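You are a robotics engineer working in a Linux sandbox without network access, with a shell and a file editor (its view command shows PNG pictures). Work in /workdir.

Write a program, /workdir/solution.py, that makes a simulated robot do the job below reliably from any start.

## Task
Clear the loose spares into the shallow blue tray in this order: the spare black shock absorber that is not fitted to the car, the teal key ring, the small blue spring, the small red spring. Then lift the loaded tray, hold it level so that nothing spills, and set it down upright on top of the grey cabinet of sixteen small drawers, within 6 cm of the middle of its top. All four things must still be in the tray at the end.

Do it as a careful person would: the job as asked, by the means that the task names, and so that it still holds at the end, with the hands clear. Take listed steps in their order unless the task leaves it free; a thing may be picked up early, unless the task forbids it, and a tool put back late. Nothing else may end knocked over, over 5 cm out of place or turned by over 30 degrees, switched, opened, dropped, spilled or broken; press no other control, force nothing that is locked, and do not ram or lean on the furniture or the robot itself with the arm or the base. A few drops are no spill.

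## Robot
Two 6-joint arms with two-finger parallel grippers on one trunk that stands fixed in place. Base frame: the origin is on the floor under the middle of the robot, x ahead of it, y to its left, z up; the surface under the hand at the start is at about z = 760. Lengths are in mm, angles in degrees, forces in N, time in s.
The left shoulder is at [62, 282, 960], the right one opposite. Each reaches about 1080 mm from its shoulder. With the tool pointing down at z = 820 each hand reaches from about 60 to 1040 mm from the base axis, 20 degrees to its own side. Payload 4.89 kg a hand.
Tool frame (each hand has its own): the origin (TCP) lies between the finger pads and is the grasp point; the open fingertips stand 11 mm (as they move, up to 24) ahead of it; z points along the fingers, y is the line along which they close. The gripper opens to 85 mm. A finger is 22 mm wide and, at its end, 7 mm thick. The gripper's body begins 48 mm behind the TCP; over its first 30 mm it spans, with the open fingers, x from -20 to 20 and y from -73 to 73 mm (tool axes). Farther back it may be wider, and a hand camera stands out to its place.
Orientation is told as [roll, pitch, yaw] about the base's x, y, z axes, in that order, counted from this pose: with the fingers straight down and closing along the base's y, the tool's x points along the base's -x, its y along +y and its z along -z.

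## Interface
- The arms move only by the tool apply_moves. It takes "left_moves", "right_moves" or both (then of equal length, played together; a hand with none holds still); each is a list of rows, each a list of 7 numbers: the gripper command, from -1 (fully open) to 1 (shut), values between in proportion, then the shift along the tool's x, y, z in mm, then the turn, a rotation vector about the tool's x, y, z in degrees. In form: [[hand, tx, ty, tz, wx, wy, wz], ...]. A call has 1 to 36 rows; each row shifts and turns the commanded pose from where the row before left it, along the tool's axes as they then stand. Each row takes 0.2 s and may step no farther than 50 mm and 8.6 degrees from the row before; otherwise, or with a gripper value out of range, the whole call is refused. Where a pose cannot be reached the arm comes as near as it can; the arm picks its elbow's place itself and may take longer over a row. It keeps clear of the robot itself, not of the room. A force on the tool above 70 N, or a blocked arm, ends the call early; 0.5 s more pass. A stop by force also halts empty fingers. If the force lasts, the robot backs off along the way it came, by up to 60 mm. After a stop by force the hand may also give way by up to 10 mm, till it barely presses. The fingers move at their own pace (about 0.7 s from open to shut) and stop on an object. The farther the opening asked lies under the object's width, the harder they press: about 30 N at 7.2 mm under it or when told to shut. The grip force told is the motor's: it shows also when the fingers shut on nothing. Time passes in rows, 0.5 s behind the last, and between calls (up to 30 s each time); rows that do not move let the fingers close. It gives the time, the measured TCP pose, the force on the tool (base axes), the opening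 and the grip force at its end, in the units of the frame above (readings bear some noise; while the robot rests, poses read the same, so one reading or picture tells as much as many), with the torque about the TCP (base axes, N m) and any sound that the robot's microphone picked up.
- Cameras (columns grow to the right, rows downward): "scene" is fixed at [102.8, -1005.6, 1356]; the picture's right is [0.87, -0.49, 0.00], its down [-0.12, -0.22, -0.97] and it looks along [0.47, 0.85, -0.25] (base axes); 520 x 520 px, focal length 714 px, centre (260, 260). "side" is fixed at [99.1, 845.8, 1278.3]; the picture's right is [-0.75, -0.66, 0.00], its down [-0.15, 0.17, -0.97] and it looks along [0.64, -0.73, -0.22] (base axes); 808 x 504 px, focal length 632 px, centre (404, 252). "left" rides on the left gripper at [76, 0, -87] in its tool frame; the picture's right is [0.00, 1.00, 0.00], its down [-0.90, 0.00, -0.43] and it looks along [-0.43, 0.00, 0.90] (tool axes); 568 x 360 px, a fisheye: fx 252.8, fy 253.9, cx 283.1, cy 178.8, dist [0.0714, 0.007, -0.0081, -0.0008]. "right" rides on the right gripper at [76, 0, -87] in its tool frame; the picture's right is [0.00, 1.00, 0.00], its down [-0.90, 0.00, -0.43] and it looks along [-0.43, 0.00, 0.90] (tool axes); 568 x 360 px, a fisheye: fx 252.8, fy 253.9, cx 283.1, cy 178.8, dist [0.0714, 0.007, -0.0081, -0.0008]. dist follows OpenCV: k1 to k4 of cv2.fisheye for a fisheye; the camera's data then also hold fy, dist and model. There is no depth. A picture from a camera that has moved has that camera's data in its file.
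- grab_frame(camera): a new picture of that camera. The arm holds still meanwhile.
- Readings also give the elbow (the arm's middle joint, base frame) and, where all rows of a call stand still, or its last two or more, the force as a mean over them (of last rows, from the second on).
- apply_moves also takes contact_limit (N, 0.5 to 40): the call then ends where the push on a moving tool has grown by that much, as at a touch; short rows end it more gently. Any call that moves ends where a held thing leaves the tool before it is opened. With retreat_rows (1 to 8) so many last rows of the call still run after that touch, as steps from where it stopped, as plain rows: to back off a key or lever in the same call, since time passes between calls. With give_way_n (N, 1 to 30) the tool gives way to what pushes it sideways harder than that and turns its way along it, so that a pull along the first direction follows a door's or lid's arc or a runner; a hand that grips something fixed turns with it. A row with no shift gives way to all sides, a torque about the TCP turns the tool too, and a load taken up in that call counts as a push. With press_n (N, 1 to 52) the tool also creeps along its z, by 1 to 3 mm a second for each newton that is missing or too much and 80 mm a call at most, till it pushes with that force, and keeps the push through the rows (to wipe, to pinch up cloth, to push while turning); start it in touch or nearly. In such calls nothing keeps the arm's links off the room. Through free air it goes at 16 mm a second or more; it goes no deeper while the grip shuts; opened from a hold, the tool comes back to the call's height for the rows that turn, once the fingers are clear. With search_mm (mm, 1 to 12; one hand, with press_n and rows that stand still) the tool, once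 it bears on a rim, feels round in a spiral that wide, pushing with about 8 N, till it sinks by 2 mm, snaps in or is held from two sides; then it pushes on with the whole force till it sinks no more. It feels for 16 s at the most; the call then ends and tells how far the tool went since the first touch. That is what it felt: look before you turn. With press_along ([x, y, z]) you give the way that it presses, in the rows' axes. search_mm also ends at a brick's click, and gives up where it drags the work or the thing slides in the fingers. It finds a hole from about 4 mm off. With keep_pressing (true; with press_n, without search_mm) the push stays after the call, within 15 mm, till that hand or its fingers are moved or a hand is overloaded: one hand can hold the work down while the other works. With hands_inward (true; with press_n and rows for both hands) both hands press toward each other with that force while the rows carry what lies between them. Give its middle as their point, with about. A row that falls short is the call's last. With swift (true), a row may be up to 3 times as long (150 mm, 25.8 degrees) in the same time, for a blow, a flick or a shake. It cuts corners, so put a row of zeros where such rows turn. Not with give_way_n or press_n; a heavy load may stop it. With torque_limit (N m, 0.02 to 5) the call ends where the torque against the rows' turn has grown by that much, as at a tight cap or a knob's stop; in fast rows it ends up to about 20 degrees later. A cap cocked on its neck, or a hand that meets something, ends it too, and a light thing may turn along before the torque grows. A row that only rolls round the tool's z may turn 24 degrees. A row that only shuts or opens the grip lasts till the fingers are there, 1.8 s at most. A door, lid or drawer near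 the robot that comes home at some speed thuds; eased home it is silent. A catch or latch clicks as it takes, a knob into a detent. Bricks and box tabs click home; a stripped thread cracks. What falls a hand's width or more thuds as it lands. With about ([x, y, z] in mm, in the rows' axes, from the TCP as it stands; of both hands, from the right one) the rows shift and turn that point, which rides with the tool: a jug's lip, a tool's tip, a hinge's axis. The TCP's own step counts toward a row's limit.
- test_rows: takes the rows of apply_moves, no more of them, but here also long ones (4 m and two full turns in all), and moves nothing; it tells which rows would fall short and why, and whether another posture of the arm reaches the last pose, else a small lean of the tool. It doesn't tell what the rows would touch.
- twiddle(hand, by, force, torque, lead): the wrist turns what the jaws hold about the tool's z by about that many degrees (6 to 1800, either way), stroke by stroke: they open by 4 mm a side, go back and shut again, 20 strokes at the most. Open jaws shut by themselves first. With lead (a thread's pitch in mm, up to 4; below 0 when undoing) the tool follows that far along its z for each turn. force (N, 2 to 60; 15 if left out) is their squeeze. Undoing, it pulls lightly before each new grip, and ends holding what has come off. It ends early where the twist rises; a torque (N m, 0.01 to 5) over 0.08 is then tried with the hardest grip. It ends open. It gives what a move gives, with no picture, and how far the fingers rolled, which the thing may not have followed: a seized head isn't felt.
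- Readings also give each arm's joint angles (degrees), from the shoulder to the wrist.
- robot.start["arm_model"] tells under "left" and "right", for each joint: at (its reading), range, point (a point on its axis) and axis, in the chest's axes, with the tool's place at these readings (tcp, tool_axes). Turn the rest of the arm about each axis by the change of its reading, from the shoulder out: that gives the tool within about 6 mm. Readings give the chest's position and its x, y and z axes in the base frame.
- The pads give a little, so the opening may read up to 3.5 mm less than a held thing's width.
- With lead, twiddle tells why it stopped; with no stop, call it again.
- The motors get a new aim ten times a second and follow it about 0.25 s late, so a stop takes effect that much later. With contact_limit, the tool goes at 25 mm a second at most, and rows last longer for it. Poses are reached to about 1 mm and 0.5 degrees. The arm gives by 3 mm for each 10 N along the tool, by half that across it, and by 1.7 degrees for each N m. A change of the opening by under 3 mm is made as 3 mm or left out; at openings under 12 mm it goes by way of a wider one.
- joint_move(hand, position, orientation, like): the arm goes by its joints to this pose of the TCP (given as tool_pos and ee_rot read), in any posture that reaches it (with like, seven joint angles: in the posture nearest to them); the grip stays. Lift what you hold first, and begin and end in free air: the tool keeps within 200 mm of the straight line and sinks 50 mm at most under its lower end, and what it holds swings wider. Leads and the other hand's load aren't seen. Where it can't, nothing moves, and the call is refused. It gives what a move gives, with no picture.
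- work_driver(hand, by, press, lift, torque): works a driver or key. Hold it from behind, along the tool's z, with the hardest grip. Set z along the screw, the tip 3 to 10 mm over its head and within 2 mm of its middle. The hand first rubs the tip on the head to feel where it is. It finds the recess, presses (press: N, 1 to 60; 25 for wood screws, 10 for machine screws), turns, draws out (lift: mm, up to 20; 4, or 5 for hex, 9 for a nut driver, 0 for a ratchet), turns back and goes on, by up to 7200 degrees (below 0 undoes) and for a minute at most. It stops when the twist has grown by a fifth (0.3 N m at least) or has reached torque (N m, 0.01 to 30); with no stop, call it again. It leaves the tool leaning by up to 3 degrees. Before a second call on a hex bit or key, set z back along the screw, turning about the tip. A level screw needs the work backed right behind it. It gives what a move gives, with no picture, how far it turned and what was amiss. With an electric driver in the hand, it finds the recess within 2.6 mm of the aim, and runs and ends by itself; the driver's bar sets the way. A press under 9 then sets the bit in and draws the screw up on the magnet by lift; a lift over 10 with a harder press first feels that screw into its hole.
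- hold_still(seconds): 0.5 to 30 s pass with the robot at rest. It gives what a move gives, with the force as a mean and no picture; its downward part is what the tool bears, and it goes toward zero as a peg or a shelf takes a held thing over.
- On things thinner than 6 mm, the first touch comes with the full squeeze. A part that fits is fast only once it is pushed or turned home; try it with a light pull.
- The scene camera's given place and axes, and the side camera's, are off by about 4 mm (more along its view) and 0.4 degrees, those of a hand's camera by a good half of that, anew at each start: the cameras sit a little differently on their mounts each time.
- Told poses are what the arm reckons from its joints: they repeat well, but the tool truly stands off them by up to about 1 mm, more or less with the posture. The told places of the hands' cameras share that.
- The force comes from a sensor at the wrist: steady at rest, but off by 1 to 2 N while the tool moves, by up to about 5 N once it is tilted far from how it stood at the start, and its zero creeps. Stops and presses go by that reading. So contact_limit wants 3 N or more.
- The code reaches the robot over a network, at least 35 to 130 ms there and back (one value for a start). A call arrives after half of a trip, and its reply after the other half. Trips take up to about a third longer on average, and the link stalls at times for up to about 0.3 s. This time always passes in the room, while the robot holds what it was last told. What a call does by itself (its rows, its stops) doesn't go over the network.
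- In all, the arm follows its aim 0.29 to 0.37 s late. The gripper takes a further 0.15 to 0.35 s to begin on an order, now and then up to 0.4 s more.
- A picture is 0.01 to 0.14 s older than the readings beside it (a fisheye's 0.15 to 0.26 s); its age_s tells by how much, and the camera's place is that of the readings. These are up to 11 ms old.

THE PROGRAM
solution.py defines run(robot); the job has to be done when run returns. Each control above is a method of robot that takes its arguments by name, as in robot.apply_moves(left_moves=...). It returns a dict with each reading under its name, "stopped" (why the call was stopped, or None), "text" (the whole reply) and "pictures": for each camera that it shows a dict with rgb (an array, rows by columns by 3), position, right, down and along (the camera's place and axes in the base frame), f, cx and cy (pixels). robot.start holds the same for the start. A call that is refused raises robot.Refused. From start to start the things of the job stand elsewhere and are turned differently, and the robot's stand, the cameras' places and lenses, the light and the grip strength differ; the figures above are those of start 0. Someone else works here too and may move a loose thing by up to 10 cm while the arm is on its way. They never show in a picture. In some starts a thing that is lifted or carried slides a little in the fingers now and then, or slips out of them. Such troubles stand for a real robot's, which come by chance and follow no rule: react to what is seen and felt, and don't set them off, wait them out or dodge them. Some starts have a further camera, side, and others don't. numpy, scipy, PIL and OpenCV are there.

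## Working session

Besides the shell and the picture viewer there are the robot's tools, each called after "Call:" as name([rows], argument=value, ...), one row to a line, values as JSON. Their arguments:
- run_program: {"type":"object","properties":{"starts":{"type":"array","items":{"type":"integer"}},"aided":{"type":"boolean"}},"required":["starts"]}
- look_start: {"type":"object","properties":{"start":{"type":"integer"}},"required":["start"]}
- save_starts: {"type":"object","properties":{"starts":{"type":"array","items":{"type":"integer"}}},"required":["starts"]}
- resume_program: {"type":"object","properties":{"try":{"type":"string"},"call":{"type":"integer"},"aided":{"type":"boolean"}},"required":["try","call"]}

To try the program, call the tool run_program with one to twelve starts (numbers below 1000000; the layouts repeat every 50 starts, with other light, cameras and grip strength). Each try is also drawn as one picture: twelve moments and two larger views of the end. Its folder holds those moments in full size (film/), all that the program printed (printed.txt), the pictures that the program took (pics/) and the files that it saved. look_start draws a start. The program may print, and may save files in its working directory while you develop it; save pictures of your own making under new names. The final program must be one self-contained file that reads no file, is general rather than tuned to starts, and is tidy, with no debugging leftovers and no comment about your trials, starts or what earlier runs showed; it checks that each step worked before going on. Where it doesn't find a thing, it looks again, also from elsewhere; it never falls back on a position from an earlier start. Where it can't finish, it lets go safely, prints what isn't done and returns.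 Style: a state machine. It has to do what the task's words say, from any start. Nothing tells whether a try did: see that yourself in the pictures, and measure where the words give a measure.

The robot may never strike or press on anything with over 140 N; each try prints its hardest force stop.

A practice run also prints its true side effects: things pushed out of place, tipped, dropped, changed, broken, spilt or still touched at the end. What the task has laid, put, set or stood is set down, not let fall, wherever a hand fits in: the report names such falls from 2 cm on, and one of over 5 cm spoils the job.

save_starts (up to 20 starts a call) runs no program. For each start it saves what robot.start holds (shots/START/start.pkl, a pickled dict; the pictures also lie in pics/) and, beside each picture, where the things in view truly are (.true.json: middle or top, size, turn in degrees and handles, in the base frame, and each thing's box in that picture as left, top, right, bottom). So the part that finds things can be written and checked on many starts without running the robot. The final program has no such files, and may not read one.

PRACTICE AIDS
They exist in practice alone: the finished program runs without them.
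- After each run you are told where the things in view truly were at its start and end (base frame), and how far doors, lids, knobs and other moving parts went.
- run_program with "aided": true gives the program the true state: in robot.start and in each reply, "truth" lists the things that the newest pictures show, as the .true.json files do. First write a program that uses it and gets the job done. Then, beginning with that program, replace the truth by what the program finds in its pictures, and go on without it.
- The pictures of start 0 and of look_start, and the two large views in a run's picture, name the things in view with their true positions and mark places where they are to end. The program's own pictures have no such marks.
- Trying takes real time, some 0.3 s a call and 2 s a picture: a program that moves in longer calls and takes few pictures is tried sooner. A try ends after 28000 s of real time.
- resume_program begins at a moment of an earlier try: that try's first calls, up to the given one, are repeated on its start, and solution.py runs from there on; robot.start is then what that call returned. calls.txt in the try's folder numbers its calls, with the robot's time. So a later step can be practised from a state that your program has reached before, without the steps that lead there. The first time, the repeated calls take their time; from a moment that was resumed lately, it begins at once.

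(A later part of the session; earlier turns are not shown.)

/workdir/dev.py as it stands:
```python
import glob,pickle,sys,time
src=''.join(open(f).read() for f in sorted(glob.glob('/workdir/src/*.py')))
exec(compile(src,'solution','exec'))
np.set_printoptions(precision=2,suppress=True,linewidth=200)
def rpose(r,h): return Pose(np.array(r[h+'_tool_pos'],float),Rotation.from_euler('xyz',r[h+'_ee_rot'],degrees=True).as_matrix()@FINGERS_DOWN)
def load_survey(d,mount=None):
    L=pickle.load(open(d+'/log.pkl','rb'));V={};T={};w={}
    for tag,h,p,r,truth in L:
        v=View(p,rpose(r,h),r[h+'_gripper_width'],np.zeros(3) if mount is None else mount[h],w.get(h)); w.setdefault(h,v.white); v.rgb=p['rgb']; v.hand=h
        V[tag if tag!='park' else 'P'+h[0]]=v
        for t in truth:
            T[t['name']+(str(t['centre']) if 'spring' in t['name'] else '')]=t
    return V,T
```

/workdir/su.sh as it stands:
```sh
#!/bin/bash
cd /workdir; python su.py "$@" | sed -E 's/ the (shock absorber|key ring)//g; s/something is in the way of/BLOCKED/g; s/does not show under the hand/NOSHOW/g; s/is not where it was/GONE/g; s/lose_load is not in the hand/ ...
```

Call:
run_program(starts=[50,67,64,70,60,25,26,27,28,29], aided=true)

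```text
start 50: the program ran to its end; ended at 395 s after 177 calls; force stops 0; side effects: none; picture: runs/017_start50/film.png
truly, at the start (base frame, mm): shock absorber middle [884.0, -228.0, 781.0], turned -90.0 degrees; parts tray middle [586.0, 48.0, 770.0], turned -111.0 degrees; key ring middle [908.0, 76.0, 777.0], turned 180.0 degrees; shock spring middle [800.0, 190.0, 772.0], turned -4.0 degrees; shock spring middle [691.0, 40.0, 772.0], turned -150.0 degrees; small parts cabinet top top [985.0, 315.0, 1060.0], turned -90.0 degrees
truly, at the end (base frame, mm): shock absorber middle [955.0, 315.0, 1072.0], turned 129.0 degrees; parts tray middle [974.0, 312.0, 1070.0], turned -10.0 degrees; key ring middle [996.0, 309.0, 1067.0], turned -95.0 degrees; shock spring middle [974.0, 332.0, 1076.0], turned 84.0 degrees; shock spring middle [936.0, 300.0, 1076.0], turned -51.0 degrees; small parts cabinet top top [985.0, 315.0, 1060.0], turned -90.0 degrees; wire spool middle [400.0, -300.0, 775.0], turned -90.0 degrees
truly, parts that move: upper wheel nuts drawer slides from 0 (shut) to 125 (open) mm: 0 at the start, 0 to 0 on the way, 0 at the end; upper washers drawer slides from 0 (shut) to 125 (open) mm: 0 at the start, 0 to 0 on the way, 0 at the end; drive pins drawer slides from 0 (shut) to 125 (open) mm: 0 at the start, 0 to 0 on the way, 0 at the end; lower wheel nuts drawer slides from 0 (shut) to 125 (open) mm: 0 at the start, 0 to 0 on the way, 0 at the end; upper screws drawer slides from 0 (shut) to 125 (open) mm: 0 at the start, 0 to 0 on the way, 0 at the end; lower washers drawer slides from 0 (shut) to 125 (open) mm: 0 at the start, 0 to 0 on the way, 0 at the end; shocks drawer slides from 0 (shut) to 125 (open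) mm: 0 at the start, 0 to 0 on the way, 0 at the end; lower screws drawer slides from 0 (shut) to 125 (open) mm: 0 at the start, 0 to 0 on the way, 0 at the end
Setback: the key ring does not show under the hand.
Done: the loaded tray stands 9 mm from the middle of the cabinet's top.

start 67: the program ran to its end; ended at 561 s after 240 calls; force stops 0; side effects: none; picture: runs/017_start67/film.png
truly, at the start (base frame, mm): shock absorber middle [884.0, -228.0, 781.0], turned -90.0 degrees; parts tray middle [845.0, 187.0, 770.0], turned -71.0 degrees; key ring middle [970.0, 67.0, 777.0], turned -10.0 degrees; shock spring middle [659.0, -106.0, 772.0], turned 147.0 degrees; shock spring middle [663.0, -52.0, 772.0], turned 167.0 degrees; small parts cabinet top top [985.0, 315.0, 1060.0], turned -90.0 degrees
truly, at the end (base frame, mm): shock absorber middle [949.0, 327.0, 1072.0], turned -52.0 degrees; parts tray middle [969.0, 327.0, 1070.0], turned -10.0 degrees; key ring middle [991.0, 320.0, 1067.0], turned -93.0 degrees; shock spring middle [968.0, 335.0, 1076.0], turned -159.0 degrees; shock spring middle [931.0, 313.0, 1076.0], turned -144.0 degrees; small parts cabinet top top [985.0, 315.0, 1060.0], turned -90.0 degrees; wire spool middle [400.0, -300.0, 775.0], turned -90.0 degrees
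truly, parts that move: upper wheel nuts drawer slides from 0 (shut) to 125 (open) mm: 0 at the start, 0 to 0 on the way, 0 at the end; upper washers drawer slides from 0 (shut) to 125 (open) mm: 0 at the start, 0 to 0 on the way, 0 at the end; drive pins drawer slides from 0 (shut) to 125 (open) mm: 0 at the start, 0 to 0 on the way, 0 at the end; lower wheel nuts drawer slides from 0 (shut) to 125 (open) mm: 0 at the start, 0 to 0 on the way, 0 at the end; upper screws drawer slides from 0 (shut) to 125 (open) mm: 0 at the start, 0 to 0 on the way, 0 at the end; lower washers drawer slides from 0 (shut) to 125 (open) mm: 0 at the start, 0 to 0 on the way, 0 at the end; shocks drawer slides from 0 (shut) to 125 (open) mm: 0 at the start, 0 to 0 on the way, 0 at the end; lower screws drawer slides from 0 (shut) to 125 (open) mm: 0 at the start, 0 to 0 on the way, 0 at the end
Setback: the tray is not in the hand.
Setback: the tray is not in the hand.
Setback: the key ring is not in the hand.
Setback: the blue spring is not in the hand.
Done: the loaded tray stands 22 mm from the middle of the cabinet's top.

start 64: the program ran to its end; ended at 539 s after 267 calls; force stops 0; side effects: parts tray was let fall 2 cm into its place; picture: runs/017_start64/film.png
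truly, at the start (base frame, mm): shock absorber middle [884.0, -228.0, 781.0], turned -90.0 degrees; parts tray middle [504.0, 59.0, 770.0], turned -151.0 degrees; key ring middle [943.0, 23.0, 777.0], turned 92.0 degrees; shock spring middle [748.0, -148.0, 772.0], turned 10.0 degrees; shock spring middle [622.0, 46.0, 772.0], turned -117.0 degrees; small parts cabinet top top [985.0, 315.0, 1060.0], turned -90.0 degrees
truly, at the end (base frame, mm): shock absorber middle [495.0, 70.0, 776.0], turned 86.0 degrees; parts tray middle [519.0, 85.0, 776.0], turned -157.0 degrees; key ring middle [538.0, 93.0, 774.0], turned 86.0 degrees; shock spring middle [522.0, 68.0, 780.0], turned -21.0 degrees; shock spring middle [481.0, 86.0, 783.0], turned -116.0 degrees; small parts cabinet top top [985.0, 315.0, 1060.0], turned -90.0 degrees; wire spool middle [400.0, -300.0, 775.0], turned -90.0 degrees
truly, parts that move: upper wheel nuts drawer slides from 0 (shut) to 125 (open) mm: 0 at the start, 0 to 0 on the way, 0 at the end; upper washers drawer slides from 0 (shut) to 125 (open) mm: 0 at the start, 0 to 0 on the way, 0 at the end; drive pins drawer slides from 0 (shut) to 125 (open) mm: 0 at the start, 0 to 0 on the way, 0 at the end; lower wheel nuts drawer slides from 0 (shut) to 125 (open) mm: 0 at the start, 0 to 0 on the way, 0 at the end; upper screws drawer slides from 0 (shut) to 125 (open) mm: 0 at the start, 0 to 0 on the way, 0 at the end; lower washers drawer slides from 0 (shut) to 125 (open) mm: 0 at the start, 0 to 0 on the way, 0 at the end; shocks drawer slides from 0 (shut) to 125 (open) mm: 0 at the start, 0 to 0 on the way, 0 at the end; lower screws drawer slides from 0 (shut) to 125 (open) mm: 0 at the start, 0 to 0 on the way, 0 at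 the end
Setback: the tray is not in the hand.
Setback: the tray has moved.
Setback: the tray has moved.
Setback: the tray has moved.
Setback: the tray has moved.
Setback: the tray has moved.
Setback: the tray has moved.
Setback: the tray has moved.
Setback: the tray has moved.
Setback: the tray has moved.
Setback: the tray has moved.
Setback: the tray has moved.
Setback: the tray has moved.
Setback: the tray has moved.
Setback: the tray has moved.
Setback: the tray has moved.
Setback: the tray has moved.
Setback: the tray has moved.
Setback: the tray has moved.
Setback: the tray has moved.
Setback: the tray has moved.
Not done: the tray is not set on the cabinet.

start 70: the program ran to its end; ended at 324 s after 157 calls; force stops 0; side effects: none; picture: runs/017_start70/film.png
truly, at the start (base frame, mm): shock absorber middle [834.0, -328.0, 781.0], turned -90.0 degrees; parts tray middle [472.0, -60.0, 770.0], turned 52.0 degrees; key ring middle [956.0, -61.0, 777.0], turned -82.0 degrees; shock spring middle [591.0, -21.0, 772.0], turned 177.0 degrees; shock spring middle [590.0, -207.0, 772.0], turned 14.0 degrees; small parts cabinet top top [935.0, 215.0, 1060.0], turned -90.0 degrees
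truly, at the end (base frame, mm): shock absorber middle [914.0, 215.0, 1072.0], turned -52.0 degrees; parts tray middle [935.0, 213.0, 1070.0], turned -10.0 degrees; key ring middle [959.0, 209.0, 1067.0], turned -91.0 degrees; shock spring middle [934.0, 226.0, 1076.0], turned 59.0 degrees; shock spring middle [898.0, 197.0, 1076.0], turned -49.0 degrees; small parts cabinet top top [935.0, 215.0, 1060.0], turned -90.0 degrees; wire spool middle [350.0, -400.0, 775.0], turned -90.0 degrees
truly, parts that move: drive pins drawer slides from 0 (shut) to 125 (open) mm: 0 at the start, 0 to 0 on the way, 0 at the end; upper wheel nuts drawer slides from 0 (shut) to 125 (open) mm: 0 at the start, 0 to 0 on the way, 0 at the end; upper screws drawer slides from 0 (shut) to 125 (open) mm: 0 at the start, 0 to 0 on the way, 0 at the end; upper washers drawer slides from 0 (shut) to 125 (open) mm: 0 at the start, 0 to 0 on the way, 0 at the end; shocks drawer slides from 0 (shut) to 125 (open) mm: 0 at the start, 0 to 0 on the way, 0 at the end; lower wheel nuts drawer slides from 0 (shut) to 125 (open) mm: 0 at the start, 0 to 0 on the way, 0 at the end; lower screws drawer slides from 0 (shut) to 125 (open) mm: 0 at the start, 0 to 0 on the way, 0 at the end; lower washers drawer slides from 0 (shut) to 125 (open) mm: 0 at the start, 0 to 0 on the way, 0 at the end
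Done: the loaded tray stands 1 mm from the middle of the cabinet's top.

start 60: the program ran to its end; ended at 315 s after 152 calls; force stops 0; side effects: none; picture: runs/017_start60/film.png
truly, at the start (base frame, mm): shock absorber middle [834.0, -228.0, 781.0], turned -90.0 degrees; parts tray middle [640.0, 79.0, 770.0], turned 90.0 degrees; key ring middle [966.0, 31.0, 777.0], turned 178.0 degrees; shock spring middle [704.0, -47.0, 772.0], turned 17.0 degrees; shock spring middle [613.0, -56.0, 772.0], turned -141.0 degrees; small parts cabinet top top [935.0, 315.0, 1060.0], turned -90.0 degrees
truly, at the end (base frame, mm): shock absorber middle [955.0, 320.0, 1072.0], turned -42.0 degrees; parts tray middle [936.0, 316.0, 1070.0], turned 0.0 degrees; key ring middle [913.0, 314.0, 1067.0], turned 97.0 degrees; shock spring middle [937.0, 307.0, 1076.0], turned -94.0 degrees; shock spring middle [969.0, 337.0, 1076.0], turned 164.0 degrees; small parts cabinet top top [935.0, 315.0, 1060.0], turned -90.0 degrees; wire spool middle [350.0, -300.0, 775.0], turned -90.0 degrees
truly, parts that move: upper wheel nuts drawer slides from 0 (shut) to 125 (open) mm: 0 at the start, 0 to 0 on the way, 0 at the end; upper washers drawer slides from 0 (shut) to 125 (open) mm: 0 at the start, 0 to 0 on the way, 0 at the end; drive pins drawer slides from 0 (shut) to 125 (open) mm: 0 at the start, 0 to 0 on the way, 0 at the end; lower wheel nuts drawer slides from 0 (shut) to 125 (open) mm: 0 at the start, 0 to 0 on the way, 0 at the end; upper screws drawer slides from 0 (shut) to 125 (open) mm: 0 at the start, 0 to 0 on the way, 0 at the end; lower washers drawer slides from 0 (shut) to 125 (open) mm: 0 at the start, 0 to 0 on the way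, 0 at the end; shocks drawer slides from 0 (shut) to 125 (open) mm: 0 at the start, 0 to 0 on the way, 0 at the end; lower screws drawer slides from 0 (shut) to 125 (open) mm: 0 at the start, 0 to 0 on the way, 0 at the end
Done: the loaded tray stands 1 mm from the middle of the cabinet's top.

start 25: the program ran to its end; ended at 292 s after 146 calls; force stops 0; side effects: none; picture: runs/017_start25/film.png
truly, at the start (base frame, mm): shock absorber middle [834.0, -228.0, 781.0], turned -90.0 degrees; parts tray middle [575.0, 42.0, 770.0], turned -9.0 degrees; key ring middle [801.0, -137.0, 777.0], turned -70.0 degrees; shock spring middle [701.0, 70.0, 772.0], turned -13.0 degrees; shock spring middle [481.0, 22.0, 772.0], turned 110.0 degrees; small parts cabinet top top [935.0, 315.0, 1060.0], turned -90.0 degrees
truly, at the end (base frame, mm): shock absorber middle [913.0, 317.0, 1072.0], turned -51.0 degrees; parts tray middle [936.0, 316.0, 1070.0], turned 0.0 degrees; key ring middle [956.0, 317.0, 1067.0], turned -82.0 degrees; shock spring middle [934.0, 324.0, 1076.0], turned -13.0 degrees; shock spring middle [904.0, 295.0, 1076.0], turned 138.0 degrees; small parts cabinet top top [935.0, 315.0, 1060.0], turned -90.0 degrees; wire spool middle [350.0, -300.0, 775.0], turned -90.0 degrees
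truly, parts that move: upper wheel nuts drawer slides from 0 (shut) to 125 (open) mm: 0 at the start, 0 to 0 on the way, 0 at the end; upper washers drawer slides from 0 (shut) to 125 (open) mm: 0 at the start, 0 to 0 on the way, 0 at the end; drive pins drawer slides from 0 (shut) to 125 (open) mm: 0 at the start, 0 to 0 on the way, 0 at the end; lower wheel nuts drawer slides from 0 (shut) to 125 (open) mm: 0 at the start, 0 to 0 on the way, 0 at the end; upper screws drawer slides from 0 (shut) to 125 (open) mm: 0 at the start, 0 to 0 on the way, 0 at the end; lower washers drawer slides from 0 (shut) to 125 (open) mm: 0 at the start, 0 to 0 on the way, 0 at the end; shocks drawer slides from 0 (shut) to 125 (open) mm: 0 at the start, 0 to 0 on the way, 0 at the end; lower screws drawer slides from 0 (shut) to 125 (open) mm: 0 at the start, 0 to 0 on the way, 0 at the end
Done: the loaded tray stands 0 mm from the middle of the cabinet's top.

start 26: the program ran to its end; ended at 317 s after 165 calls; force stops 0; side effects: none; picture: runs/017_start26/film.png
truly, at the start (base frame, mm): shock absorber middle [834.0, -328.0, 781.0], turned -90.0 degrees; parts tray middle [465.0, -66.0, 770.0], turned 68.0 degrees; key ring middle [861.0, -84.0, 777.0], turned 67.0 degrees; shock spring middle [576.0, -54.0, 772.0], turned -69.0 degrees; shock spring middle [655.0, -292.0, 772.0], turned 28.0 degrees; small parts cabinet top top [935.0, 215.0, 1060.0], turned -90.0 degrees
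truly, at the end (base frame, mm): shock absorber middle [957.0, 210.0, 1072.0], turned 128.0 degrees; parts tray middle [936.0, 215.0, 1070.0], turned 170.0 degrees; key ring middle [914.0, 223.0, 1067.0], turned 88.0 degrees; shock spring middle [936.0, 203.0, 1076.0], turned 109.0 degrees; shock spring middle [973.0, 231.0, 1076.0], turned 157.0 degrees; small parts cabinet top top [935.0, 215.0, 1060.0], turned -90.0 degrees; wire spool middle [350.0, -400.0, 775.0], turned -90.0 degrees
truly, parts that move: drive pins drawer slides from 0 (shut) to 125 (open) mm: 0 at the start, 0 to 0 on the way, 0 at the end; upper wheel nuts drawer slides from 0 (shut) to 125 (open) mm: 0 at the start, 0 to 0 on the way, 0 at the end; upper screws drawer slides from 0 (shut) to 125 (open) mm: 0 at the start, 0 to 0 on the way, 0 at the end; upper washers drawer slides from 0 (shut) to 125 (open) mm: 0 at the start, 0 to 0 on the way, 0 at the end; shocks drawer slides from 0 (shut) to 125 (open) mm: 0 at the start, 0 to 0 on the way, 0 at the end; lower wheel nuts drawer slides from 0 (shut) to 125 (open) mm: 0 at the start, 0 to 0 on the way, 0 at the end; lower screws drawer slides from 0 (shut) to 125 (open) mm: 0 at the start, 0 to 0 on the way, 0 at the end; lower washers drawer slides from 0 (shut) to 125 (open) mm: 0 at the start, 0 to 0 on the way, 0 at the end
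Setback: the blue spring is not in the hand.
The blue spring does not show in the tray.
Done: the loaded tray stands 1 mm from the middle of the cabinet's top.

start 27: the program ran to its end; ended at 300 s after 146 calls; force stops 0; side effects: none; picture: runs/017_start27/film.png
truly, at the start (base frame, mm): shock absorber middle [834.0, -328.0, 781.0], turned -90.0 degrees; parts tray middle [535.0, -76.0, 770.0], turned 159.0 degrees; key ring middle [783.0, -229.0, 777.0], turned -72.0 degrees; shock spring middle [686.0, -84.0, 772.0], turned 106.0 degrees; shock spring middle [686.0, -324.0, 772.0], turned 141.0 degrees; small parts cabinet top top [935.0, 215.0, 1060.0], turned -90.0 degrees
truly, at the end (base frame, mm): shock absorber middle [913.0, 221.0, 1072.0], turned 48.0 degrees; parts tray middle [933.0, 216.0, 1070.0], turned 170.0 degrees; key ring middle [954.0, 213.0, 1067.0], turned 62.0 degrees; shock spring middle [933.0, 208.0, 1076.0], turned 87.0 degrees; shock spring middle [903.0, 243.0, 1076.0], turned -173.0 degrees; small parts cabinet top top [935.0, 215.0, 1060.0], turned -90.0 degrees; wire spool middle [350.0, -400.0, 775.0], turned -90.0 degrees
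truly, parts that move: drive pins drawer slides from 0 (shut) to 125 (open) mm: 0 at the start, 0 to 0 on the way, 0 at the end; upper wheel nuts drawer slides from 0 (shut) to 125 (open) mm: 0 at the start, 0 to 0 on the way, 0 at the end; upper screws drawer slides from 0 (shut) to 125 (open) mm: 0 at the start, 0 to 0 on the way, 0 at the end; upper washers drawer slides from 0 (shut) to 125 (open) mm: 0 at the start, 0 to 0 on the way, 0 at the end; shocks drawer slides from 0 (shut) to 125 (open) mm: 0 at the start, 0 to 0 on the way, 0 at the end; lower wheel nuts drawer slides from 0 (shut) to 125 (open) mm: 0 at the start, 0 to 0 on the way, 0 at the end; lower screws drawer slides from 0 (shut) to 125 (open) mm: 0 at the start, 0 to 0 on the way, 0 at the end; lower washers drawer slides from 0 (shut) to 125 (open) mm: 0 at the start, 0 to 0 on the way, 0 at the end
Done: the loaded tray stands 2 mm from the middle of the cabinet's top.

start 28: the program ran to its end; ended at 299 s after 155 calls; force stops 0; side effects: none; picture: runs/017_start28/film.png
truly, at the start (base frame, mm): shock absorber middle [834.0, -278.0, 781.0], turned -90.0 degrees; parts tray middle [527.0, -49.0, 770.0], turned -99.0 degrees; key ring middle [784.0, -238.0, 777.0], turned -89.0 degrees; shock spring middle [639.0, -106.0, 772.0], turned -162.0 degrees; shock spring middle [562.0, -267.0, 772.0], turned -164.0 degrees; small parts cabinet top top [935.0, 265.0, 1060.0], turned -90.0 degrees
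truly, at the end (base frame, mm): shock absorber middle [955.0, 262.0, 1072.0], turned 138.0 degrees; parts tray middle [935.0, 266.0, 1070.0], turned 0.0 degrees; key ring middle [916.0, 269.0, 1067.0], turned 86.0 degrees; shock spring middle [965.0, 285.0, 1076.0], turned -52.0 degrees; shock spring middle [900.0, 264.0, 1076.0], turned -100.0 degrees; small parts cabinet top top [935.0, 265.0, 1060.0], turned -90.0 degrees; wire spool middle [350.0, -350.0, 775.0], turned -90.0 degrees
truly, parts that move: upper wheel nuts drawer slides from 0 (shut) to 125 (open) mm: 0 at the start, 0 to 0 on the way, 0 at the end; drive pins drawer slides from 0 (shut) to 125 (open) mm: 0 at the start, 0 to 0 on the way, 0 at the end; upper washers drawer slides from 0 (shut) to 125 (open) mm: 0 at the start, 0 to 0 on the way, 0 at the end; upper screws drawer slides from 0 (shut) to 125 (open) mm: 0 at the start, 0 to 0 on the way, 0 at the end; lower wheel nuts drawer slides from 0 (shut) to 125 (open) mm: 0 at the start, 0 to 0 on the way, 0 at the end; shocks drawer slides from 0 (shut) to 125 (open) mm: 0 at the start, 0 to 0 on the way, 0 at the end; lower washers drawer slides from 0 (shut) to 125 (open) mm: 0 at the start, 0 to 0 on the way, 0 at the end; lower screws drawer slides from 0 (shut) to 125 (open) mm: 0 at the start, 0 to 0 on the way, 0 at the end
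Setback: the blue spring met something above the tray's floor.
Done: the loaded tray stands 1 mm from the middle of the cabinet's top.

start 29: the program ran to its end; ended at 351 s after 175 calls; force stops 0; side effects: none; picture: runs/017_start29/film.png
truly, at the start (base frame, mm): shock absorber middle [834.0, -228.0, 781.0], turned -90.0 degrees; parts tray middle [596.0, 67.0, 770.0], turned 177.0 degrees; key ring middle [847.0, -30.0, 777.0], turned 123.0 degrees; shock spring middle [589.0, -14.0, 772.0], turned -21.0 degrees; shock spring middle [665.0, -235.0, 772.0], turned -50.0 degrees; small parts cabinet top top [935.0, 315.0, 1060.0], turned -90.0 degrees
truly, at the end (base frame, mm): shock absorber middle [957.0, 317.0, 1072.0], turned -122.0 degrees; parts tray middle [936.0, 316.0, 1070.0], turned 180.0 degrees; key ring middle [913.0, 317.0, 1067.0], turned -115.0 degrees; shock spring middle [928.0, 316.0, 1076.0], turned -12.0 degrees; shock spring middle [943.0, 336.0, 1076.0], turned -32.0 degrees; small parts cabinet top top [935.0, 315.0, 1060.0], turned -90.0 degrees; wire spool middle [350.0, -300.0, 775.0], turned -90.0 degrees
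truly, parts that move: upper wheel nuts drawer slides from 0 (shut) to 125 (open) mm: 0 at the start, 0 to 0 on the way, 0 at the end; upper washers drawer slides from 0 (shut) to 125 (open) mm: 0 at the start, 0 to 0 on the way, 0 at the end; drive pins drawer slides from 0 (shut) to 125 (open) mm: 0 at the start, 0 to 0 on the way, 0 at the end; lower wheel nuts drawer slides from 0 (shut) to 125 (open) mm: 0 at the start, 0 to 0 on the way, 0 at the end; upper screws drawer slides from 0 (shut) to 125 (open) mm: 0 at the start, 0 to 0 on the way, 0 at the end; lower washers drawer slides from 0 (shut) to 125 (open) mm: 0 at the start, 0 to 0 on the way, 0 at the end; shocks drawer slides from 0 (shut) to 125 (open) mm: 0 at the start, 0 to 0 on the way, 0 at the end; lower screws drawer slides from 0 (shut) to 125 (open) mm: 0 at the start, 0 to 0 on the way, 0 at the end
Setback: the key ring is not in the hand.
The key ring does not show in the tray.
Done: the loaded tray stands 1 mm from the middle of the cabinet's top.
```

```bash
cd /workdir && ./su.sh 17 | cut -c1-420; grep -n "== take_tray" runs/017_start64/log.txt | head -3; n=$(grep -n "== take_tray" runs/017_start64/log.txt | head -1 | cut -d: -f1); sed -n "$n,$((n+62))p" runs/017_start64/log.txt | cut -c1-190
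```

```text
017_start25  | SCAN | shock p-18 a-6 > HELD[1, 1, -1] t21 HELD[1, 0, -1] t13 p-18 a1 HELD[1, 0, -1] t13 | key p6 a1 > p6 a0 | blue a0 > a0 | red a0 > a-0 | TAKE p22 a-1 > p22 a7 | FINISH
017_start26  | SCAN | shock a-6 > HELD[0, 5, 0] t1 a0 | key a1 > a-0 | blue a0 !! lose_load the blue spring is not in the hand | blue a-0 > a-2 | red a-0 > a-0 | TAKE p22 a-0 > p22 a5 | FINISH
017_start27  | SCAN | shock p6 a-6 > p6 a0 | key a-1 > a0 | blue a0 > a0 | red a-0 > a-0 | TAKE p22 a-1 > p22 a0 | FINISH
017_start28  | SCAN | shock p6 a-5 > p6 a0 | key a0 > a0 | blue a-1 > a8 !! put the blue spring met something above the tray's floor > a-0 | red a-0 > a-0 | TAKE p22 a-1 > p22 a4 | FINISH
017_start29  | SCAN | shock p-12 a-6 > HELD[0, -1, -1] t12 p-12 a0 | key a3 > LEFT !! LOST | key a-3 > a2 | blue a-1 > a0 | red a0 > a-0 | TAKE p22 a-1 > p22 a0 | FINISH
017_start50  | SCAN | shock a-6 > a1 | key c2.6 M p36 a-2 | key !! pick NOSHOW | key p6 a-2 > p6 a-0 | blue a-0 > a-3 | red a-1 > a-0 | TAKE p22 a-1 > p22 a0 | FINISH
017_start60  | SCAN | shock a-6 > a0 | key c2.7 M p36 a1 | key p18 a0 > HELD[-6, -2, 1] t19 p18 a1 | blue a-1 > a0 | red a-0 > a0 | TAKE p22 a-0 > p22 a-1 | FINISH
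017_start64  | SCAN | shock a-7 > a-0 HELD[-1, -4, 0] t17 | key c1.8 M p24 a-2 | key p12 a1 > HELD[-1, 5, -1] t13 p12 a0 | blue a-1 > a-0 | red a0 > a-1 | TAKE p28 a-1 > LEFT !! lose_load the tray is not in the hand | TAKE !! confirm_tray the tray has moved | TAKE p22 a-1 !! confirm_tray the tray has moved | TAKE !! confirm_tray the tray has moved | TAKE p28 a1 !! confirm_tray the tray has moved | TAKE p22 a-1 !! con
017_start67  | SCAN | SHIFT p20 a0 > LEFT !! lose_load the tray is not in the hand | SHIFT p-20 a0 > LEFT SOUND heard: thud !! lose_load the tray is not in the hand | shock p-6 a-6 > p-6 a1 | key c2.8 M p36 a-0 | key p18 a-0 > LEFT !! LOST | key p6 a-1 > HELD[7, 0, -2] t11 p6 a1 | blue a-0 > LEFT !! lose_load the blue spring is not in the hand | blue a-1 > a0 | red a-1 > a0 | TAKE p28 a0 > HELD[0, 1, -6] t8 SLID > HE
017_start70  | SCAN | shock p6 a-6 > p6 a1 | key c2.4 M p24 a1 | key p6 a-0 > p6 a0 | blue a1 > a-2 | red a1 > a-0 | TAKE p22 a-0 > p22 a-0 | FINISH
229:== take_tray  cpu 26
268:== take_tray  cpu 29
278:== take_tray  cpu 31
== take_tray  cpu 26
   #135 apply r n17 t298 [378.4 -380.6 1199.1] [0.4 -0.5 0.1] w 85.2 0.1 F [0.3 -0.3 0.3] 
   #136 apply l n14 t302 [551.6 62.6 874.3] [0.2 0.3 0.2] w 84.8 0.0 F [-0.4 -0.1 0.4] 
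   #137 look 46 l 
  noted tray [502.3 62.3 760.0] yaw 28.4 tilt 0.0 |true-est [-1.3 -0.3 0.0] yaw -152 tilt 0
  grasp cost 0.6 skew 0 open 85 
   #138 apply l n10 t306 [503.5 62.7 830.8] [-0.2 -28.3 28.3] w 84.8 0.0 F [-1.0 -0.3 1.2] 
   #139 look 47 l 
  noted tray [501.9 62.6 760.0] yaw 28.3 tilt 0.0 |true-est [-0.9 -0.6 0.0] yaw -152 tilt 0
   #140 apply l n20 t311 [503.4 63.6 779.9] [0.1 -27.9 28.1] w 84.8 0.0 F [-1.2 -0.3 1.6] 
  lower goal [502.9 63.1 780.7] yaw 28 pitch 28 roll -0 above -0.8
   #141 look 48 l 
  noted tray [501.7 62.7 760.0] yaw 28.5 tilt 0.0 |true-est [-0.7 -0.7 0.0] yaw -152 tilt 0
   #142 apply l n1 t313 [503.3 63.7 780.2] [0.1 -27.9 28.2] w 75.2 28.4 F [-0.7 -0.4 2.1] 
   #143 apply l n5 t315 [503.3 63.9 802.1] [0.1 -27.9 28.2] w 75.2 28.2 F [-1.6 -0.2 0.3] 
== set_tray  cpu 28
   #144 look 49 l shock abs [481.0 50.0 794.0] 86 | parts tra [501.0 62.0 792.0] -151 | key ring [521.0 72.0 789.0] 94 | shock spr [503.0 55.0 798.0] -14 | shock spr [464.0 62.0 798.0] -104
  held tray yaw 29 true-est [-0.7 -0.9 0.1] yaw -151 tilt 0
  in hand  [501.7 62.9 781.9] yaw 28.5 tilt 0.0 true-est [-0.7 -0.9 0.1] yaw -151 tilt 0
   #145 apply l n23 t317 [557.9 107.6 859.6] [-0.1 -27.9 21.6] w 0.0 23.3 F [-1.7 -0.3 0.7] stopped in row 5 (left hand): the held thing left the tool; the commanded pose is now the measured
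  !! lose_load the tray is not in the hand
  noted tray [556.2 106.7 760.0] yaw 21.8 tilt 0.0 |true-est [-55.2 -44.7 22.0] yaw -151 tilt 0
== recover  cpu 28
   #146 apply l n1 t319 [558.0 107.6 859.7] [-0.2 -27.9 21.6] w 20.0 0.1 F [-1.6 -0.5 0.9] 
   #147 apply l n1 t321 [558.0 107.6 859.7] [-0.2 -27.9 21.6] w 85.2 0.0 F [-1.4 -0.3 1.0] 
== choose  cpu 28
== inspect  cpu 28
   #148 apply l n7 t323 [599.4 131.9 875.3] [0.0 -0.2 30.2] w 85.2 0.0 F [-0.5 -0.6 0.7] 
   #149 look 50 l shock abs [511.0 58.0 776.0] 77 tilt 52 | parts tra [522.0 76.0 776.0] -154 tilt 9 | key ring [542.0 84.0 773.0] 90 tilt 9 | shock spr [529.0 60.0 779.0] -18 tilt 9 | shock
   #150 apply l n5 t325 [591.1 126.7 989.5] [0.2 0.0 30.2] w 85.2 0.1 F [-0.4 -0.2 0.3] 
   #151 look 51 l 
   #152 apply l n5 t327 [565.6 101.8 875.3] [0.0 0.3 29.8] w 85.2 0.1 F [-0.3 0.1 0.8] 
   #153 look 52 l 
  noted tray [522.5 76.1 760.0] yaw 26.9 tilt 0.0 |true-est [-0.5 -0.1 6.0] yaw -154 tilt 9
  noted in tray shock absorber [-17.0 -10.5 4.0] yaw -136.0 tilt 0.0 |
  noted in tray key ring [23.0 -6.5 4.0] yaw 48.0 tilt 0.0 |
  noted in tray blue spring [0.0 -19.5 4.0] yaw -0.0 tilt 0.0 |
  noted in tray red spring [-35.0 20.5 4.0] yaw 0.0 tilt 0.0 |
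== choose  cpu 29
== take_tray  cpu 29
   #154 apply l n3 t330 [565.6 100.5 874.6] [-0.1 0.3 29.8] w 85.2 0.0 F [-0.5 -0.3 0.4] 
   #155 look 53 l 
  noted tray [522.6 76.5 760.0] yaw 27.1 tilt 0.0 |true-est [-0.6 -0.5 6.0] yaw -154 tilt 9
  grasp cost 0.6 skew 0 open 85 
   #156 apply l n7 t333 [524.2 77.8 831.0] [-0.1 -28.4 27.3] w 85.2 0.0 F [-1.3 -0.2 1.5] 
   #157 look 54 l 
  !! confirm_tray the tray has moved
== recover  cpu 31
== choose  cpu 31
== take_tray  cpu 31
   #158 apply l n7 t336 [565.5 100.9 874.8] [0.2 -0.1 30.1] w 85.2 0.1 F [-0.5 -0.2 0.3] 
   #159 look 55 l 
  noted tray [522.4 76.7 760.0] yaw 27.1 tilt 0.0 |true-est [-0.4 -0.7 6.0] yaw -154 tilt 9
  grasp cost 0.9 skew 0 open 85 
   #160 apply l n6 t339 [513.2 71.8 830.5] [-0.2 -21.9 26.9] w 85.2 0.2 F [-0.8 -0.8 1.2] 
   #161 look 56 l 
  noted tray [525.6 77.0 760.0] yaw 24.9 tilt 0.0 |true-est [-3.6 -1.0 6.0] yaw -154 tilt 9
   #162 apply l n20 t344 [515.2 72.2 779.7] [-0.1 -21.9 25.1] w 85.2 0.0 F [-0.9 -0.2 1.5] 
  lower goal [515.6 72.3 780.3] yaw 25 pitch 22 roll 0 above -0.6
   #163 look 57 l 
  !! confirm_tray the tray has moved
== recover  cpu 33
   #164 apply l n7 t347 [514.9 72.2 829.3] [-0.1 -21.9 25.1] w 85.2 0.0 F [-1.0 -0.4 1.2] 
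```

```bash
cd /workdir && python lg.py runs/017_start64 "[49,50,52,54]" 2 1.0; grep -A1 "look 50 \|look 5[1-9] \|look [6-9][0-9] " runs/017_start64/log.txt | grep "tilt" | grep look | cut -c1-300 | head; grep -n -B3 -A3 "lose_load the tray" runs/017_start67/log.txt | cut -c1-200; cat src/c_find.py | sed -n '/^def tray_/,$p' | head -5
```

```text
   #149 look 50 l shock abs [511.0 58.0 776.0] 77 tilt 52 | parts tra [522.0 76.0 776.0] -154 tilt 9 | key ring [542.0 84.0 773.0] 90 tilt 9 | shock spr [529.0 60.0 779.0] -18 tilt 9 | shock spr [483.0 78.0 785.0] -115 tilt 9
60-  held tray yaw 109 true-est [-0.8 1.7 -0.4] yaw -71 tilt 0
61-  in hand  [832.8 207.3 782.4] yaw 109.0 tilt 0.0 true-est [-0.8 1.7 -0.4] yaw -71 tilt 0
62-   #41 apply l n36 t90 [748.1 198.4 887.8] [0.1 -20.0 -71.0] w 0.0 29.1 F [-0.2 0.6 -0.9] stopped in row 5 (left hand): the held thing left the tool; the commanded pose is now the measured one
63:  !! lose_load the tray is not in the hand
64-  noted tray [783.8 207.4 760.0] yaw 109.0 tilt 0.0 |true-est [48.2 1.6 22.0] yaw -71 tilt 0
65-== recover  cpu 24
66-   #42 apply l n1 t92 [747.7 198.7 887.9] [0.1 -20.0 -71.0] w 20.0 0.0 F [0.5 0.8 -0.6] 
--
91-  held tray yaw 105 true-est [-0.3 -0.3 0.2] yaw -75 tilt 0
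92-  in hand  [808.3 232.3 781.8] yaw 104.6 tilt 0.0 true-est [-0.3 -0.3 0.2] yaw -75 tilt 0
93-   #56 apply l n36 t138 [421.2 39.2 970.0] [-0.3 19.9 104.8] w 31.2 1.8 F [0.2 0.5 -0.1] stopped in row 29 (left hand): the held thing left the tool; the commanded pose is now the measured one SOUN
94:  !! lose_load the tray is not in the hand
95-  noted tray [421.0 40.5 760.0] yaw 104.6 tilt 0.0 |true-est [387.0 191.5 22.0] yaw -75 tilt 0
96-== recover  cpu 38
97-   #57 apply l n1 t139 [421.0 39.3 970.0] [-0.3 19.9 104.9] w 20.0 0.1 F [-0.4 1.2 -0.2] 
def tray_blue(view):
    return ramp(view.blue, 0.26, 0.36) * ramp(view.red, -0.15, -0.3) * (view.light > 0.12)


def fit_tray(views, guess, free=(0, 1, 5), reaches=(12, 8, 5, 3, 3)):
```

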